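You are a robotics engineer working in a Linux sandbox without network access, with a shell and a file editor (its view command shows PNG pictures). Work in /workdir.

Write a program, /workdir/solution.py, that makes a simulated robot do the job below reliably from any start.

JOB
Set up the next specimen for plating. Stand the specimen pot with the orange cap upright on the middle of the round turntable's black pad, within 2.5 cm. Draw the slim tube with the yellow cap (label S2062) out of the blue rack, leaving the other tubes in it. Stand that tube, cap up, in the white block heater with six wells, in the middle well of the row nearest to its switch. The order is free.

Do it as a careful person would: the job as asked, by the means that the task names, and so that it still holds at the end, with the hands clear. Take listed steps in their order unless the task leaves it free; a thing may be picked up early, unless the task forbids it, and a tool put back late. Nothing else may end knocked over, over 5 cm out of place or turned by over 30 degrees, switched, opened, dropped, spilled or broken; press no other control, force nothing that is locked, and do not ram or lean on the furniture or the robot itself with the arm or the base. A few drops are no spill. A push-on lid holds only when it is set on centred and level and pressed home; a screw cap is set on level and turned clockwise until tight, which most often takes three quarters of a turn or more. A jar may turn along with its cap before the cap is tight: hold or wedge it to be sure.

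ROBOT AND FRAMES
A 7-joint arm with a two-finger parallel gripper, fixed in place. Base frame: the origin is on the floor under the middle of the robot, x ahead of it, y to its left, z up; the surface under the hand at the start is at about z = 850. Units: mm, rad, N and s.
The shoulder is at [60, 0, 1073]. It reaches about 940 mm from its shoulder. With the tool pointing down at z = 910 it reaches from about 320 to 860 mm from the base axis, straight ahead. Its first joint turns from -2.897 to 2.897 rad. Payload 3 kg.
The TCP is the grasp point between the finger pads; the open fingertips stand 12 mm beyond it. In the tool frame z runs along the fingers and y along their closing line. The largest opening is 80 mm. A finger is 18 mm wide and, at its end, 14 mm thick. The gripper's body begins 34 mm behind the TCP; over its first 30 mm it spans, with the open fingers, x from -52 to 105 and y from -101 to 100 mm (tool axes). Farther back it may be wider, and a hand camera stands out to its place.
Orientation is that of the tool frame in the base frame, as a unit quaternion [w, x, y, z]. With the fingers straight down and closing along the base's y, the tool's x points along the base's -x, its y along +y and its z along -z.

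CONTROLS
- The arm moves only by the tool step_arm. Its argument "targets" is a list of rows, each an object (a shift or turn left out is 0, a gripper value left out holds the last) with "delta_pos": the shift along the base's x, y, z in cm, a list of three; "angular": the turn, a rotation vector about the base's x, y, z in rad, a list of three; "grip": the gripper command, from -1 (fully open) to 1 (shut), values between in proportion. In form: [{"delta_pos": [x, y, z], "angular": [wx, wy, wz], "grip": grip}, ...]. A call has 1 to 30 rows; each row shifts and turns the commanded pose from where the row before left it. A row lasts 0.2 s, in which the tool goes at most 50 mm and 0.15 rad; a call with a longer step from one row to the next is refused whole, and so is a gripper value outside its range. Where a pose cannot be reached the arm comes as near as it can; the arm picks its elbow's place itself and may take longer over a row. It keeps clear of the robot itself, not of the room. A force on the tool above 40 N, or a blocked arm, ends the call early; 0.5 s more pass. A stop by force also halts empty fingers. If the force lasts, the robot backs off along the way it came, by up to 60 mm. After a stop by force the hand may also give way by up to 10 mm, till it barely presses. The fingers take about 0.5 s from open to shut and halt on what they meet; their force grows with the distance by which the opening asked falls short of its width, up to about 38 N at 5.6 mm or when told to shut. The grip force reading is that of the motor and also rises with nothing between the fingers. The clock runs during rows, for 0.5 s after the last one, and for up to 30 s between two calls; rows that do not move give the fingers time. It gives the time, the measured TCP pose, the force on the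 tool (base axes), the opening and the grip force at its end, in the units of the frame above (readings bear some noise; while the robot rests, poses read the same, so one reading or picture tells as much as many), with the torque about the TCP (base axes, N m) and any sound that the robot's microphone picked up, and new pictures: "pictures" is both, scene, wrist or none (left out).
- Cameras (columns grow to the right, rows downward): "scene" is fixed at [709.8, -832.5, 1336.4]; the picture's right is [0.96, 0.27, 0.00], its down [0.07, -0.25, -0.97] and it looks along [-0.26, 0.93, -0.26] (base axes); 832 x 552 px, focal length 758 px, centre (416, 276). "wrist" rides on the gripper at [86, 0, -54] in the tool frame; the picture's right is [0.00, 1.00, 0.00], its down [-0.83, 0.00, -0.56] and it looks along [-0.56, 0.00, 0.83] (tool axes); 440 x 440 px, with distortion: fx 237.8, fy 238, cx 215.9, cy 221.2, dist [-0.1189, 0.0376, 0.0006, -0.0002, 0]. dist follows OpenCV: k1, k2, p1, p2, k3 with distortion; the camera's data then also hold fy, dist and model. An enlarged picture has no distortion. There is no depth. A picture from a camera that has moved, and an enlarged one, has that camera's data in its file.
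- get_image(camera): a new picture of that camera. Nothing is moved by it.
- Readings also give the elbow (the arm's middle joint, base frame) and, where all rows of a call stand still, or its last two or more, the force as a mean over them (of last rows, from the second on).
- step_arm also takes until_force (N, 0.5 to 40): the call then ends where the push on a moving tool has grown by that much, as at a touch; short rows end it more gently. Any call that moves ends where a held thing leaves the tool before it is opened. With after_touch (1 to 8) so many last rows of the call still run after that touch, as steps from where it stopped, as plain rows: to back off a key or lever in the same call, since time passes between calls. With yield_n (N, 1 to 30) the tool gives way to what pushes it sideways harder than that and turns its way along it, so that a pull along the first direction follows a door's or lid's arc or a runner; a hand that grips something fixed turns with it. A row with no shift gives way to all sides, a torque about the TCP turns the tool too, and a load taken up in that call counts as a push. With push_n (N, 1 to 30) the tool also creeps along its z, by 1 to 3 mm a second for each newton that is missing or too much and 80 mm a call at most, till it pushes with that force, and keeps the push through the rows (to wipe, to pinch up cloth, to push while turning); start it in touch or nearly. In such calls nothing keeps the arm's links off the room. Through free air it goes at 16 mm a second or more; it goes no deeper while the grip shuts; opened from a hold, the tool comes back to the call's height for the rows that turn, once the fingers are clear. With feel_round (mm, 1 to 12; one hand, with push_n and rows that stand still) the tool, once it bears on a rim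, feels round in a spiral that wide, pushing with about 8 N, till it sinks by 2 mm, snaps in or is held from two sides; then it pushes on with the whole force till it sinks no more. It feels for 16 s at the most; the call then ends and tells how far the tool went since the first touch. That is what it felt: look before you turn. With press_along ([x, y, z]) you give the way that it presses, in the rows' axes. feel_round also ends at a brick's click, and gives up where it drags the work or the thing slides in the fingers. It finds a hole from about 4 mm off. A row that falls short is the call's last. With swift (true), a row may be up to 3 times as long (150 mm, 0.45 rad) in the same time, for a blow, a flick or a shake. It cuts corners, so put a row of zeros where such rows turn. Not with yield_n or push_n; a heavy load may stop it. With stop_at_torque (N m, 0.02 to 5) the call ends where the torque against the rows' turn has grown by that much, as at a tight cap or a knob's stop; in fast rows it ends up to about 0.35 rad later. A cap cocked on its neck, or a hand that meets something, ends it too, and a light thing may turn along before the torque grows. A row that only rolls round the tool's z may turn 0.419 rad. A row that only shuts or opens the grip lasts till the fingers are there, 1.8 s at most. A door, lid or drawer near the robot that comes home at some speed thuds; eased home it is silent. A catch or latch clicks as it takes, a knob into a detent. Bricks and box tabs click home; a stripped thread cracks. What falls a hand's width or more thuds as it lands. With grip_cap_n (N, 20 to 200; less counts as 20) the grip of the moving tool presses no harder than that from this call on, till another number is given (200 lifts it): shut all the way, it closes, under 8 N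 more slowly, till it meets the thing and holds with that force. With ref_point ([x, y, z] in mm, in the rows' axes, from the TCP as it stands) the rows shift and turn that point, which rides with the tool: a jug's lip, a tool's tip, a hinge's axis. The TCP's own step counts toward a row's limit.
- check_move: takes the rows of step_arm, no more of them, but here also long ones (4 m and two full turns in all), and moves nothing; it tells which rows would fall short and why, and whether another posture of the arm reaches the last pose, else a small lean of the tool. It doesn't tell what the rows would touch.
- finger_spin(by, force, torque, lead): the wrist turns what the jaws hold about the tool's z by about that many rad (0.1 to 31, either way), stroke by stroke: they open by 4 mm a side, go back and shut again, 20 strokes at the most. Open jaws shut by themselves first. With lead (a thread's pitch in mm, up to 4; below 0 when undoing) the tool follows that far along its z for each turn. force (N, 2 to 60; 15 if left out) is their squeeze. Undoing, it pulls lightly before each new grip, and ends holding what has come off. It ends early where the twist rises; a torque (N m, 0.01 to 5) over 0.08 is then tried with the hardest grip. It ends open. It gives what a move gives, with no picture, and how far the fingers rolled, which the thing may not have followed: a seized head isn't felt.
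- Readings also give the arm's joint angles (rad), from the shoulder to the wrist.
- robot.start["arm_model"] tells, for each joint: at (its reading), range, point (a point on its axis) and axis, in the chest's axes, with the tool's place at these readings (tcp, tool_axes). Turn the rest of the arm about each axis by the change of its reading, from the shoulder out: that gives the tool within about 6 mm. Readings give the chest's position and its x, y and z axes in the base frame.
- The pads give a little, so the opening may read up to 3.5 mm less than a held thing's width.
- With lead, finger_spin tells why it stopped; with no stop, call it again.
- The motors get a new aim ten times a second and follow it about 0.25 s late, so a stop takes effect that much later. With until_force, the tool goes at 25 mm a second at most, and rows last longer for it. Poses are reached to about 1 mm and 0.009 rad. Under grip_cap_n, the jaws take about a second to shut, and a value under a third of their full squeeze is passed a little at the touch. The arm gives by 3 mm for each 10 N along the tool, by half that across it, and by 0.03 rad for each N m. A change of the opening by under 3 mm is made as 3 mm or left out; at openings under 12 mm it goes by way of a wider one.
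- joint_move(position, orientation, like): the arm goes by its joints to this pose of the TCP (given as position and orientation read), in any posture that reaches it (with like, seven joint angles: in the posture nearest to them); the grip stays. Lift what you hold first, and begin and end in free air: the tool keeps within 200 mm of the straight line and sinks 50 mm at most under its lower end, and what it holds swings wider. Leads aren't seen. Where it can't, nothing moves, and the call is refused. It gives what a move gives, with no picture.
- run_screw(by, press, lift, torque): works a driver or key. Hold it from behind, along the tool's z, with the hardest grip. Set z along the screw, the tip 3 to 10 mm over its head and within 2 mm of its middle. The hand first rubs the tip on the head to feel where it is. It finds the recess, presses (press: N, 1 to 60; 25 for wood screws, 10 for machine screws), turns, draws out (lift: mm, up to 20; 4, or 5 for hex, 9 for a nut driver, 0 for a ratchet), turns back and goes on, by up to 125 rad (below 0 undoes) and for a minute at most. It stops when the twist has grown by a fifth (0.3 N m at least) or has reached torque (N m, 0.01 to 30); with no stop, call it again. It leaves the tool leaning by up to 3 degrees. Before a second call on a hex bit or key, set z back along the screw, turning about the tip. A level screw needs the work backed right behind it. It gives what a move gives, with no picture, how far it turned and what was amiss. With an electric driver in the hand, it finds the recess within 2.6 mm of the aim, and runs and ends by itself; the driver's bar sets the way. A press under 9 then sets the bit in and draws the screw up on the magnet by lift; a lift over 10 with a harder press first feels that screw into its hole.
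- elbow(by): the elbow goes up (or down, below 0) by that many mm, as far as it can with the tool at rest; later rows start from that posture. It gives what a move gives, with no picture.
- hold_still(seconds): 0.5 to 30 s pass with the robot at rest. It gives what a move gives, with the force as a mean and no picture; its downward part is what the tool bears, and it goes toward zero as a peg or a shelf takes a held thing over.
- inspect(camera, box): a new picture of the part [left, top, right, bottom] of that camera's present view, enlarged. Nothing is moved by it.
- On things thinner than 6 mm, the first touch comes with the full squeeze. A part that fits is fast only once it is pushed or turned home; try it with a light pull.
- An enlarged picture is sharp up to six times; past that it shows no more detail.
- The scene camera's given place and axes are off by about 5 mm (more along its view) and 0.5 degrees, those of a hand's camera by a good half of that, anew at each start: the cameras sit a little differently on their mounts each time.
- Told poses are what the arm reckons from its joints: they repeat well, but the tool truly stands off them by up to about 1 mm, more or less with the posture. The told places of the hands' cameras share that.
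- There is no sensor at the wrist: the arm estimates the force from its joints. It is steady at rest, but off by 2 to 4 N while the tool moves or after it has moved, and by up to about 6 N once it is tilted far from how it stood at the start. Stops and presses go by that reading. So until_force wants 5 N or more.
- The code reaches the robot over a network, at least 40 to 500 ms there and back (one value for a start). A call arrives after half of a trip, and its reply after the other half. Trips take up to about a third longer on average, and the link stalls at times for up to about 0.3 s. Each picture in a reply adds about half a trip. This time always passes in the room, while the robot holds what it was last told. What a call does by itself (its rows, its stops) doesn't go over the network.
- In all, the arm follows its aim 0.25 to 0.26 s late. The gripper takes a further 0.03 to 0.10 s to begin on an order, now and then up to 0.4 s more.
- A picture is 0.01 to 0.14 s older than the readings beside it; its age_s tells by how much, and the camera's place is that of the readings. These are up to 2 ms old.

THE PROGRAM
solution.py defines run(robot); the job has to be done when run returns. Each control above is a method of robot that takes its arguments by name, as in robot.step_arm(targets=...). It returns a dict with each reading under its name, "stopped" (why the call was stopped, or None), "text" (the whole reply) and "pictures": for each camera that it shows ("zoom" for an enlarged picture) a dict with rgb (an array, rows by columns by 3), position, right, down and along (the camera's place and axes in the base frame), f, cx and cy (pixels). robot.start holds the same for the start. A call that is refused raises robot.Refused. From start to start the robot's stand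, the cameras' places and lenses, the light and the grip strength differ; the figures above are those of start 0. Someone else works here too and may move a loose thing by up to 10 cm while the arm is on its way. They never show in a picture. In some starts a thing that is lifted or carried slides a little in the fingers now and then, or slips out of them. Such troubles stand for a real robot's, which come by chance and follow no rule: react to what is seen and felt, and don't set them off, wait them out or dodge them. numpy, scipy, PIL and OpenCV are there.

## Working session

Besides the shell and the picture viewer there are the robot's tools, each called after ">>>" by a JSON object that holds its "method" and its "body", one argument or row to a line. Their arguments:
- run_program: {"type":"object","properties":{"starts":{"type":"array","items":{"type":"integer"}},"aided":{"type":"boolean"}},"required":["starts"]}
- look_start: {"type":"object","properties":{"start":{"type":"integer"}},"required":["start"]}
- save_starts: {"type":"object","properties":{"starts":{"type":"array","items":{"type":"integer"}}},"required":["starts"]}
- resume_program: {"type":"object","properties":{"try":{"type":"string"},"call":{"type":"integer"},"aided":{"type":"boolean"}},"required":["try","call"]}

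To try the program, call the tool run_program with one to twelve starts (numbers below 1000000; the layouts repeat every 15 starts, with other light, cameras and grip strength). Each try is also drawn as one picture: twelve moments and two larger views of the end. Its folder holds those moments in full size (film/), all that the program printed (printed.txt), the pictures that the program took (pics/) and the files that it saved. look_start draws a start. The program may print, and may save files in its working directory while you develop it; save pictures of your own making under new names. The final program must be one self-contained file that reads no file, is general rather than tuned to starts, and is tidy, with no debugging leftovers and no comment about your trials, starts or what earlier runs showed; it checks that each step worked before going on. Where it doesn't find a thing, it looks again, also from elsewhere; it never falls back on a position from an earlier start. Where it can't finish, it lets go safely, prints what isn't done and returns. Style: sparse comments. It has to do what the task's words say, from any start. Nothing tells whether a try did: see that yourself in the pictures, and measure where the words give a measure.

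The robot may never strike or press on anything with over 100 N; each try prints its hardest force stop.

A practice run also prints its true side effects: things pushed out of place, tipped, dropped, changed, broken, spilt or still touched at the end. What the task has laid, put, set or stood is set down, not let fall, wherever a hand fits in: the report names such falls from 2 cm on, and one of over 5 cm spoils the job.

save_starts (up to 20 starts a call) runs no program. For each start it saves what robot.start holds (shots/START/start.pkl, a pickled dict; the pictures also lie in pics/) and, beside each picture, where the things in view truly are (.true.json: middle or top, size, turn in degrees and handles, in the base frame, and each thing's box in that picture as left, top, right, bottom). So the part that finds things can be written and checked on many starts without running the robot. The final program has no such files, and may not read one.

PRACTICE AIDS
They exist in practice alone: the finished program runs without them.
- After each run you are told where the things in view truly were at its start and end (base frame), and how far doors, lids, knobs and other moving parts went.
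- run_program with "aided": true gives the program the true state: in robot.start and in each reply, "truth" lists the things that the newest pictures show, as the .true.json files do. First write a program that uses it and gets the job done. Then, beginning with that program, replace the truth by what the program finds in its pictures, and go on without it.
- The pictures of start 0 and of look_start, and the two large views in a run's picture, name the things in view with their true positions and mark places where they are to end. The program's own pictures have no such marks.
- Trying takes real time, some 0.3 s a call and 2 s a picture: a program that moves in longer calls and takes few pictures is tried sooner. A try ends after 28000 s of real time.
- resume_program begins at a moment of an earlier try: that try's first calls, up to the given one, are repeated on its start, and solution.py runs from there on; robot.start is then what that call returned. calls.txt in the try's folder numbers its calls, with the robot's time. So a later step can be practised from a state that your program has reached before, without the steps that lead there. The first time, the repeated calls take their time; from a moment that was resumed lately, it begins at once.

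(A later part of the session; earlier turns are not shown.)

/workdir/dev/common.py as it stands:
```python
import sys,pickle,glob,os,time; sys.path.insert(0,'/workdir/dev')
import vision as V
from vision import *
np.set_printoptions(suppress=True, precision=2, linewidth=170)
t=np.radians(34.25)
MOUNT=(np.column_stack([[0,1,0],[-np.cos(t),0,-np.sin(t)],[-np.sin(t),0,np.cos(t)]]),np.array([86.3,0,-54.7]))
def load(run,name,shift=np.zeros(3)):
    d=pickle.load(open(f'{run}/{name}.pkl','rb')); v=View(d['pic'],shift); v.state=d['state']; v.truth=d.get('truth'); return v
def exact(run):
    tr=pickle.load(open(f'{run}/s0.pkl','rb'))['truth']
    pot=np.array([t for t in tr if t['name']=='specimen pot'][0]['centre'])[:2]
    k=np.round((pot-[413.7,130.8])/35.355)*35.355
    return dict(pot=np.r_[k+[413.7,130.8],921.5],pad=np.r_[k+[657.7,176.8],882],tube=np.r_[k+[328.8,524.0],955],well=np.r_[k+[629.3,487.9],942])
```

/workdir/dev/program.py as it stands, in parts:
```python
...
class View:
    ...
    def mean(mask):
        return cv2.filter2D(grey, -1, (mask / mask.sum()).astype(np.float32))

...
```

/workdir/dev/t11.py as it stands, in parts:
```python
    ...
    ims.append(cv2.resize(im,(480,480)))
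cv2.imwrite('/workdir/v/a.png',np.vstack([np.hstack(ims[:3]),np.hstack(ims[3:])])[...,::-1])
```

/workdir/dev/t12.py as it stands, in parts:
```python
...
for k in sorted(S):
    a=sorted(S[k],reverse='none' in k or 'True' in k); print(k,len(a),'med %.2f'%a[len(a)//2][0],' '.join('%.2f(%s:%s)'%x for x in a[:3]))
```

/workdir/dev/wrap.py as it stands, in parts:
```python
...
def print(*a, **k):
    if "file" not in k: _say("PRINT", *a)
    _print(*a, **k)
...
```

>>> {"method": "save_starts", "body": {
  "starts": [5099,5100,5101,5102,5103,5104,5105,5106,5107,5108,5109,5110,5111,5112,5113,5114,5115,5116,5117,5118]
}}

```text
shots/5099: start.pkl, pics/000_scene.true.json, pics/000_wrist.true.json
shots/5100: start.pkl, pics/000_scene.true.json, pics/000_wrist.true.json
shots/5101: start.pkl, pics/000_scene.true.json, pics/000_wrist.true.json
shots/5102: start.pkl, pics/000_scene.true.json, pics/000_wrist.true.json
shots/5103: start.pkl, pics/000_scene.true.json, pics/000_wrist.true.json
shots/5104: start.pkl, pics/000_scene.true.json, pics/000_wrist.true.json
shots/5105: start.pkl, pics/000_scene.true.json, pics/000_wrist.true.json
shots/5106: start.pkl, pics/000_scene.true.json, pics/000_wrist.true.json
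shots/5107: start.pkl, pics/000_scene.true.json, pics/000_wrist.true.json
shots/5108: start.pkl, pics/000_scene.true.json, pics/000_wrist.true.json
shots/5109: start.pkl, pics/000_scene.true.json, pics/000_wrist.true.json
shots/5110: start.pkl, pics/000_scene.true.json, pics/000_wrist.true.json
shots/5111: start.pkl, pics/000_scene.true.json, pics/000_wrist.true.json
shots/5112: start.pkl, pics/000_scene.true.json, pics/000_wrist.true.json
shots/5113: start.pkl, pics/000_scene.true.json, pics/000_wrist.true.json
shots/5114: start.pkl, pics/000_scene.true.json, pics/000_wrist.true.json
shots/5115: start.pkl, pics/000_scene.true.json, pics/000_wrist.true.json
shots/5116: start.pkl, pics/000_scene.true.json, pics/000_wrist.true.json
shots/5117: start.pkl, pics/000_scene.true.json, pics/000_wrist.true.json
shots/5118: start.pkl, pics/000_scene.true.json, pics/000_wrist.true.json
```

```bash
cd /workdir && cat > dev/t13.py <<'EOF'
from common import *
import json
from PIL import Image
rows=[]
for f in sorted(glob.glob('/workdir/shots/*/pics/000_wrist.png')+glob.glob('/workdir/runs/0[01][238]_*/pics/000_wrist.png')):
    im=np.asarray(Image.open(f).convert('RGB')).astype(np.float32); s=f.split('/')[-3].split('start')[-1]
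    body=np.median(im[425:438,120:320].reshape(-1,3),0)
    g=im.mean(2); hp=g-cv2.GaussianBlur(g,(0,0),1.5)
    noise=np.std(hp[425:438,120:320])
    sharp=np.percentile(abs(cv2.Laplacian(cv2.GaussianBlur(g,(0,0),0.6),-1)),99.5)/np.percentile(np.hypot(*np.gradient(cv2.GaussianBlur(g,(0,0),2))),99.5)
    rows.append((s,body[0]/body[1],body[2]/body[1],g.mean(),body.mean(),noise,sharp,f))
rows=list({r[0]:r for r in rows}.values()); print(len(rows))
pick=[]
for i,n in enumerate(['r/g','b/g','mean','body','noise','sharp'],1):
    a=sorted(rows,key=lambda r:r[i]); print(n,'med %.2f'%a[len(a)//2][i],'low',' '.join('%s:%.2f'%(r[0],r[i]) for r in a[:4]),'high',' '.join('%s:%.2f'%(r[0],r[i]) for r in a[-4:]))
    pick+=[a[0],a[-1]]
ims=[]
for r in pick:
    im=cv2.resize(cv2.imread(r[-1]),(300,300)); cv2.putText(im,r[0],(5,20),0,0.7,(0,255,0),2); ims.append(im)
cv2.imwrite('/workdir/v/a.png',np.vstack([np.hstack(ims[k:k+4]) for k in (0,4,8)]))
EOF
cd dev && python3 t13.py
```

```text
181
r/g med 1.00 low 105:0.88 5118:0.93 5039:0.94 5079:0.94 high 5:1.07 5008:1.08 5110:1.08 4006:1.28
b/g med 0.99 low 4006:0.83 5110:0.89 5002:0.91 5:0.93 high 5090:1.06 310:1.06 5058:1.07 105:1.07
mean med 114.00 low 5060:65.52 5005:74.84 5087:82.91 5036:87.54 high 5095:149.20 300:150.41 5061:155.42 4008:159.61
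body med 125.00 low 5060:61.00 5084:62.83 5003:75.67 5005:81.00 high 5024:163.33 5034:163.33 5116:175.67 100:179.00
noise med 1.22 low 5046:0.52 5050:0.53 103:0.53 100:0.55 high 5110:13.37 5085:13.50 13:16.45 5002:16.60
sharp med 1.76 low 4011:0.97 5060:0.98 200:1.00 4009:1.01 high 5104:2.80 308:2.83 5113:2.90 205:3.02
```

View /workdir/v/a.png

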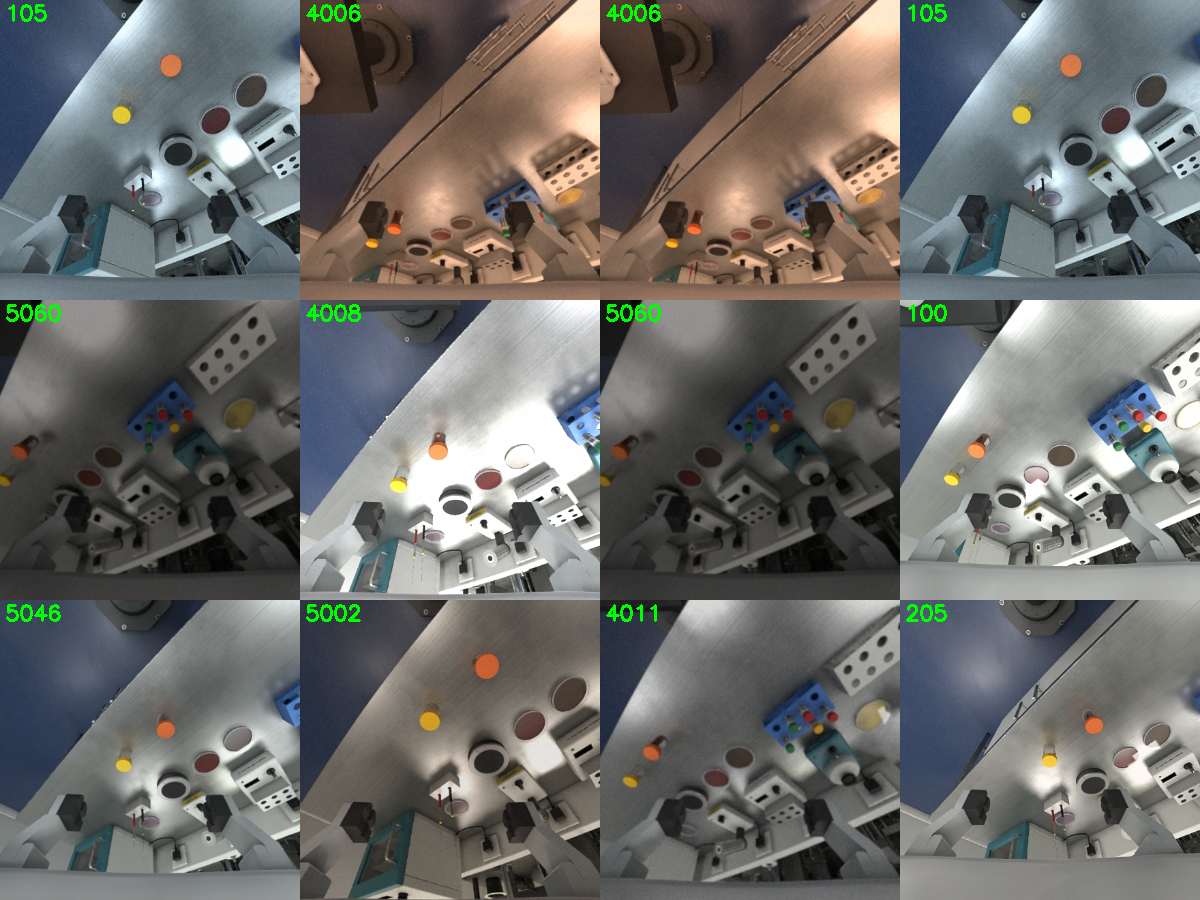

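```bash
cd /workdir && cat dev/vision.py
```

```text
"""Stands the orange-capped pot on the turntable and the yellow-capped tube in the block heater."""
import contextlib
import functools
import itertools

import cv2
import numpy as np
from scipy.ndimage import map_coordinates, maximum_filter
from scipy.optimize import least_squares
from scipy.spatial.transform import Rotation

# Lengths in mm, angles in degrees.
UP = np.array([0.0, 0.0, 1.0])
BENCH = 850.0
POT_HEIGHT, POT_CAP_RADIUS, POT_CAP_HEIGHT, POT_WIDTH = 71.5, 20.7, 13.0, 35.0
PAD_HEIGHT, PAD_RADIUS = 32.0, 41.7
TUBE_LENGTH, TUBE_RADIUS, TUBE_CAP_RADIUS, TUBE_CAP_HEIGHT = 101.0, 8.0, 9.0, 14.0
RACK_HEIGHT, RACK_FLOOR = 50.0, 4.0
BLOCK_HEIGHT, WELL_RADIUS, WELL_DEPTH, WELL_PITCH = 92.0, 9.5, 42.0, 36.0
# Places on the heater: from the block's middle, away from the switch side and to the left.
WELLS = WELL_PITCH * np.array([[a, b] for a in (-0.5, 0.5) for b in (0, -1, 1)])
KNOB, DISPLAY = np.array([-85.0, 36.0, -27.0]), np.array([-82.0, -27.0, -37.0])
# In the tool frame: the corner of a finger's rubber pad (y from its face), and the camera's told place.
RUBBER_CORNER = np.array([9.6, 9.0, 9.0])
CAMERA_PLACE = np.array([86.3, 0.0, -54.7])
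CAMERA_AXES = Rotation.from_euler("zy", [90, -34.25], degrees=True).as_matrix()
SHOULDER = np.array([60.0, 0.0, 1073.0])

TUBE_TILT, TUBE_GRIP, TUBE_OPENING = 36, 3.0, 28.0  # grip: below the cap's top
POT_GRIP, POT_OPENING = 43.0, 64.0  # grip: above the foot
CENTRED = 12.0
ROUNDS = 6
TOUCH = 6.0  # N
LOW_FLIGHT = BENCH + 220
SWEEP = [(580, (15, 45, 75)), (700, (10, 35, 60)), (400, (10, 45, 80)), (530, (-15, 105))]  # radius, bearings

HUES = {"orange": (8, 32), "yellow": (33, 62), "red": (-25, 8), "green": (90, 165), "blue": (195, 245)}


def heading(angle):
    return np.array([np.cos(np.radians(angle)), np.sin(np.radians(angle)), 0.0])


def at_height(point, z):
    return np.array([point[0], point[1], z], float)


def flat_distance(a, b):
    return float(np.hypot(a[0] - b[0], a[1] - b[1]))


def nearest(points, place, within):
    close = [p for p in points if flat_distance(p, place) < within]
    return min(close, key=lambda p: flat_distance(p, place), default=None)


def spokes(count, first=0.0, last=360.0):
    return np.array([heading(a) for a in np.linspace(first, last, count, endpoint=False)])


# ---------------------------------------------------------------- pictures

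class View:
    """A wrist picture with its camera model and the tool's pose when it was taken."""

    def __init__(self, picture, shift):
        self.rgb = np.ascontiguousarray(picture["rgb"], np.uint8)
        self.grey = cv2.GaussianBlur(self.rgb.astype(np.float32).mean(2), (0, 0), 1.0)
        self.axes = np.column_stack([picture[k] for k in ("right", "down", "along")])
        self.lens = np.array([[picture["f"], 0, picture["cx"]],
                              [0, picture.get("fy", picture["f"]), picture["cy"]], [0, 0, 1.0]])
        self.dist = np.array(picture.get("dist", np.zeros(5)), float)
        self.tool = self.axes @ CAMERA_AXES.T
        self.tcp = np.array(picture["position"]) - self.tool @ CAMERA_PLACE
        self.eye = np.array(picture["position"]) + self.tool @ shift

    def project(self, points):
        d = (np.asarray(points) - self.eye) @ self.axes
        x, y = (np.clip(d[..., i] / np.maximum(d[..., 2], 1.0), -2, 2) for i in (0, 1))
        k1, k2, p1, p2, k3 = self.dist
        r = x * x + y * y
        bent = np.stack([x * k + 2 * p1 * x * y + p2 * (r + 2 * x * x),
                         y * k + p1 * (r + 2 * y * y) + 2 * p2 * x * y], -1)
        return bent * np.diag(self.lens)[:2] + self.lens[:2, 2]

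    def rays(self, pixels):
        flat = cv2.undistortPoints(np.asarray(pixels, float).reshape(-1, 1, 2), self.lens, self.dist)[:, 0]
        return np.column_stack([flat, np.ones(len(flat))]) @ self.axes.T

    def slide(self, points, z):
        """Moves points along their lines of sight to height z."""
        d = np.asarray(points) - self.eye
        return self.eye + d * (z - self.eye[2]) / d[..., 2:]

    def inside(self, pixels, margin=2):
        return np.all((pixels >= margin) & (pixels <= np.array(self.grey.shape[::-1]) - 1 - margin), -1)

    def brightness(self, pixels):
        return map_coordinates(self.grey, [pixels[..., 1], pixels[..., 0]], order=1, mode="nearest")

    def colour(self, name, vivid=0.45):
        hue, saturation, value = cv2.split(cv2.cvtColor(
            cv2.GaussianBlur(self.rgb, (0, 0), 0.7).astype(np.float32) / 255, cv2.COLOR_RGB2HSV))
        low, high = HUES[name]
        return ((hue - low) % 360 < high - low) & (saturation > vivid) & (value > 0.12), value

    def top_view(self, z, step):
        """The picture laid on the level plane z: colours, where it is valid, and each cell's place."""
        span = np.arange(-1.4, 1.4, step / (self.eye[2] - z)) * (self.eye[2] - z)
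        x, y = np.meshgrid(span + self.eye[0], span + self.eye[1])
        places = np.stack([x, y, np.full_like(x, z)], -1)
        pixels = self.project(places).astype(np.float32)
        sharpness = self.lens[0, 0] * step / (self.eye[2] - z)
        smooth = cv2.GaussianBlur(self.rgb, (0, 0), max(0.3, 0.4 * sharpness))
        rgb = cv2.remap(smooth, pixels, None, cv2.INTER_LINEAR, borderMode=cv2.BORDER_REPLICATE)
        return rgb.astype(np.float32), self.inside(pixels), places


def best_contrast(view, outline, guesses, gap):
    """The guess whose outline best parts dark from light."""
    def contrast(x):
        points, normals, seen = outline(x)
        dark, light = (view.brightness(view.project(points[seen] + s * normals[seen])) + 10 for s in (-gap, gap))
        return np.sum(np.clip(np.log(light / dark), -0.7, 0.7)) / max(len(dark), 1)
    return np.array(max(guesses, key=contrast), float)


def fit_edges(view, outline, x, reaches, least=0.25):
    """Fits outline(x) -> (points, normals toward the light side, seen) to the picture's edges.

    Returns x and the share of the outline that lies on an edge."""
    share = 0.0
    for reach in reaches:
        points, normals, seen = outline(x)
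        pixels = view.project(points)
        per_mm = view.project(points + normals) - pixels
        seen = seen & view.inside(pixels, 4)
        steps = np.linspace(-reach, reach, 61)
        lines = pixels[:, None] + steps[:, None] * per_mm[:, None]
        scale = np.linalg.norm(per_mm, axis=1)
        half = 1.5 * (per_mm / scale[:, None])[:, None]
        dark, light = view.brightness(lines - half), view.brightness(lines + half)
        best = np.argmax(light - dark, axis=1)
        row = np.arange(len(points))
        strong = seen & (np.log((light[row, best] + 10) / (dark[row, best] + 10)) > least)
        if strong.sum() < 3 * len(x):
            return x, 0.0
        edges = lines[row, best]

        def misses(y):
            return (((view.project(outline(y)[0]) - edges) * per_mm).sum(1) / scale ** 2)[strong]

        tolerance = max(0.25, 0.6 / np.median(scale))
        x = least_squares(misses, x, loss="cauchy", f_scale=tolerance).x
        share = np.sum(np.abs(misses(x)) < 2 * tolerance) / seen.sum()
    return x, share


def dark_discs(grey, radius, ring):
    """Per cell, how much darker a disc is than the darkest quarter of a ring around it (in cells)."""
    size = int(ring[1]) + 1
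    x, y = np.meshgrid(*[np.arange(-size, size + 1)] * 2)
    r = np.hypot(x, y)

    def mean(mask):
        return cv2.filter2D(grey, -1, (mask / mask.sum()).astype(np.float32))

    band = (r >= ring[0]) & (r <= ring[1])
    around = np.min([mean(band & side) for side in (x > abs(y), -x > abs(y), y > abs(x), -y > abs(x))], 0)
    return (around - mean(r <= radius)) / (around + 10)


# ---------------------------------------------------------------- things

def camera_shift(view, opening):
    """Where the camera truly sits against its told place, from the edges of the black finger pads."""
    side, outer, tip = RUBBER_CORNER + [0, opening / 2, 0]
    edge = [([side, s * outer, tip - z], [0, s, 0]) for s in (-1, 1) for z in np.linspace(1, 12, 14)]
    edge += [([side, s * (outer - y), tip], [0, 0, 1]) for s in (-1, 1) for y in np.linspace(1, 6, 14)]
    points, normals = np.array(edge, float).transpose(1, 0, 2)

    def outline(x):
        return view.tcp + (points - x) @ view.tool.T, normals @ view.tool.T, np.ones(len(points), bool)

    x = best_contrast(view, outline, itertools.product(np.arange(-7.5, 8, 1.5), repeat=3), 1.3)
    x, share = fit_edges(view, outline, x, (1.8, 1.0, 0.8))
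    return x if share > 0.68 else None


def cap_outlines(view, colour):
    """Outlines of the patches of a colour, cut at several levels because of shade and reflections."""
    for vivid, level in ((0.45, 0.55), (0.45, 0.3), (0.3, 0.5), (0.3, 0.15)):
        mask, value = view.colour(colour, vivid)
        count, labels, stats, _ = cv2.connectedComponentsWithStats(mask.astype(np.uint8))
        for i in np.flatnonzero(stats[1:, cv2.CC_STAT_AREA] >= 12) + 1:
            patch = labels == i
            bright = (patch & (value > level * np.percentile(value[patch], 85))).astype(np.uint8)
            bright = cv2.morphologyEx(bright, cv2.MORPH_OPEN, np.ones((3, 3), np.uint8))
            for contour in cv2.findContours(bright, cv2.RETR_EXTERNAL, cv2.CHAIN_APPROX_NONE)[0]:
                yield contour[:, 0].astype(float)


def fit_cap(view, contour, radius, height, z, trust):
    """Fits an upright cap to an outline; z is its top's expected height, good to about trust.

    Returns the middle of its top and the share of its rim that the outline follows."""
    contour = contour[view.inside(contour)]
    rays = view.rays(contour[::max(1, len(contour) // 150)]) if len(contour) >= 12 else None
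    if rays is None or np.any(rays[:, 2] > -0.1):
        return None, 0.0
    slopes = rays[:, :2] / -rays[:, 2:]
    if not radius < np.ptp(slopes, axis=0).max() * (view.eye[2] - z) < 6 * radius:
        return None, 0.0
    pixel = (view.eye[2] - z) / view.lens[0, 0]

    def offsets(x):
        top = view.eye[:2] + slopes * (view.eye[2] - x[2]) - x[:2]
        down = np.clip(-(top * slopes).sum(1) / ((slopes ** 2).sum(1) + 1e-9), 0, height)
        return top + slopes * down[:, None]

    def misses(x):
        return np.append(np.linalg.norm(offsets(x), axis=1) + pixel / 2 - radius, (x[2] - z) / trust)

    tolerance = max(0.03 * radius, 0.7 * pixel)
    middle = view.eye[:2] + slopes.mean(0) * (view.eye[2] - z + height / 2)
    x = np.append(middle, z)
    for scale in (4 * tolerance, tolerance):
        x = least_squares(misses, x, loss="cauchy", f_scale=scale).x
    close = np.abs(misses(x)[:-1]) < 2 * tolerance
    sectors = np.arctan2(*offsets(x)[close].T) // (np.pi / 6)
    return x, min(close.mean(), len(set(sectors)) / 12)


def caps(view, colour, radius, height, z, trust=0.01, least=0.6):
    fits = [fit_cap(view, outline, radius, height, z, trust) for outline in cap_outlines(view, colour)]
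    found = []
    for cap, share in sorted(fits, key=lambda f: -f[1]):
        if share >= least and nearest(found, cap, radius) is None:
            found.append(cap)
    return found


def pot_caps(view, z=BENCH + POT_HEIGHT, trust=0.01, least=0.6):
    return caps(view, "orange", POT_CAP_RADIUS, POT_CAP_HEIGHT, z, trust, least)


def tube_caps(view, colour="yellow", z=BENCH + RACK_FLOOR + TUBE_LENGTH, trust=0.01, least=0.6):
    return caps(view, colour, TUBE_CAP_RADIUS, TUBE_CAP_HEIGHT, z, trust, least)


def in_blue_rack(view, cap):
    ring = at_height(cap, BENCH + RACK_HEIGHT) + np.vstack([14 * spokes(24), 20 * spokes(24)])
    pixels = view.project(ring)
    column, row = np.round(pixels[view.inside(pixels)]).astype(int).T
    return view.colour("blue")[0][row, column].sum() >= 0.2 * len(ring)


def find_pad(view):
    """A dark disc of the pad's size inside a light rim, colourless at least round its edge."""
    step = 3.0
    rgb, valid, places = view.top_view(BENCH + PAD_HEIGHT, step)
    score = dark_discs(rgb.min(2), (PAD_RADIUS - 3) / step, ((PAD_RADIUS + 3) / step, (PAD_RADIUS + 11) / step))
    peaks = (score > 0.3) & valid & (score == maximum_filter(score, 15))
    for middle in places[peaks][np.argsort(-score[peaks])]:
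        tint = np.median(rgb[abs(np.linalg.norm(places - middle, axis=2) - 0.8 * PAD_RADIUS) < step], 0)
        pad = fit_pad(view, middle, 0.7) if np.ptp(tint) < 0.2 * tint.max() + 3 else None
        if pad is not None:
            return pad
    return None


def fit_pad(view, guess, least):
    rim = spokes(90)

    def outline(x):
        points = at_height(x, guess[2]) + PAD_RADIUS * rim
        return points, rim, np.ones(len(rim), bool)

    x, share = fit_edges(view, outline, guess[:2], (8.0, 4.0), 0.2)
    in_view = view.inside(view.project(outline(x)[0]), 4).mean()
    return at_height(x, guess[2]) if share * in_view >= least else None


def on_block(block, places):
    """Base-frame points of places on the heater; block is x, y, top z and the way from the switch to it."""
    places = np.asarray(places)
    return block[:3] + places[..., :1] * heading(block[3]) + places[..., 1:2] * heading(block[3] + 90)


def find_block(view):
    """Roughly, two rows of just three dark wells, with the switch and the display on one side of them."""
    step, z = 2.0, BENCH + BLOCK_HEIGHT
    rgb, valid, places = view.top_view(z, step)
    holes = dark_discs(rgb.mean(2), 8 / step, (12 / step, 17 / step)) * valid
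    holes = cv2.GaussianBlur(maximum_filter(holes, 3), (0, 0), 1.0)
    beyond = WELL_PITCH * np.array([[a, b] for a in (-0.5, 0.5) for b in (-2, 2)])

    def shifted(angle, spots):
        cells = np.round(on_block(np.array([0, 0, 0, angle]), spots) / step).astype(int)
        return np.array([np.roll(holes, (-dy, -dx), (0, 1)) for dx, dy, _ in cells])

    found = []
    for angle in range(0, 180, 3):
        wells = np.sort(shifted(angle, WELLS), 0)
        score = (wells[1] + wells.mean(0)) / 2 - np.maximum(shifted(angle, beyond).max(0), 0)
        cell = np.unravel_index(score.argmax(), score.shape)
        found.append((score[cell], angle, places[cell]))
    for score, angle, middle in sorted(found, key=lambda f: -f[0])[:10]:
        for block in (np.append(middle, angle), np.append(middle, angle + 180)):
            if score > 0.15 and knob_contrast(view, block) > 0.35 and display_contrast(view, block) > 0.5:
                return block
    return None


def knob_contrast(view, block):
    centres = on_block(block, KNOB[:2] + np.array(list(itertools.product((-8, -4, 0, 4, 8), repeat=2))))
    centres = centres[:, None] + KNOB[2] * UP
    knob = view.project(centres + np.vstack([3 * spokes(6), 7 * spokes(12)]))
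    housing = view.project(centres + 20 * spokes(16) - 12 * UP)
    light = np.percentile(view.brightness(housing), 25, axis=1)
    contrast = (light - np.median(view.brightness(knob), 1)) / (light + 10)
    return float(np.max(contrast * view.inside(knob).all(1)))


def display_contrast(view, block):
    def band(rows):
        places = on_block(block, DISPLAY[:2] + np.array(list(itertools.product(rows, (-10, 0, 10)))))
        return view.brightness(view.project(places + DISPLAY[2] * UP))

    light = np.percentile(band((-24, 20)), 25)
    return float((light - np.median(band((-4, 0, 4)))) / (light + 10))


def fit_block(view, guess):
    """Fits the five spare wells by their black floors, which the rims partly hide and blur shrinks."""
    rim, wells = spokes(36), WELLS[1:]
    normals = np.tile(rim, (2 * len(wells), 1))

    def outline(x):
        middles = np.repeat(on_block(x, wells), len(rim), 0)
        tops = middles + WELL_RADIUS * normals[:len(middles)]
        floors = tops - WELL_DEPTH * UP
        seen = [np.linalg.norm((view.slide(p, z) - middles)[:, :2], axis=1) < WELL_RADIUS - 0.3
                for p, z in ((tops, x[2] - WELL_DEPTH), (floors, x[2]))]
        return np.vstack([tops, floors]) - x[4] * normals, normals, np.concatenate(seen)

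    near = np.arange(-6, 7, 2.0)
    guesses = (np.append(guess + [dx, dy, 0, turn], 0) for dx in near for dy in near for turn in (-3, 0, 3))
    x, share = fit_edges(view, outline, best_contrast(view, outline, guesses, 2.0), (3.0, 1.5, 0.8), 0.4)
    return x[:4] if share > 0.7 and abs(x[2] - guess[2]) < 12 and abs(x[4]) < 1.5 else None


def fit_tip(view, guess):
    """The middle of the held tube's foot, from its edge against the black floor of a well."""
    ahead = np.degrees(np.arctan2(*(view.eye - guess)[1::-1]))
    rim = spokes(41, ahead - 45, ahead + 47)

    def outline(x):
        return at_height(x, guess[2]) + TUBE_RADIUS * rim, -rim, np.ones(len(rim), bool)

    near = np.arange(-4, 4.1, 0.5)
    x = best_contrast(view, outline, (guess[:2] + d for d in itertools.product(near, near)), 0.8)
    x, share = fit_edges(view, outline, x, (1.2, 0.8), 0.3)
    return at_height(x, guess[2]) if share > 0.6 else None
```

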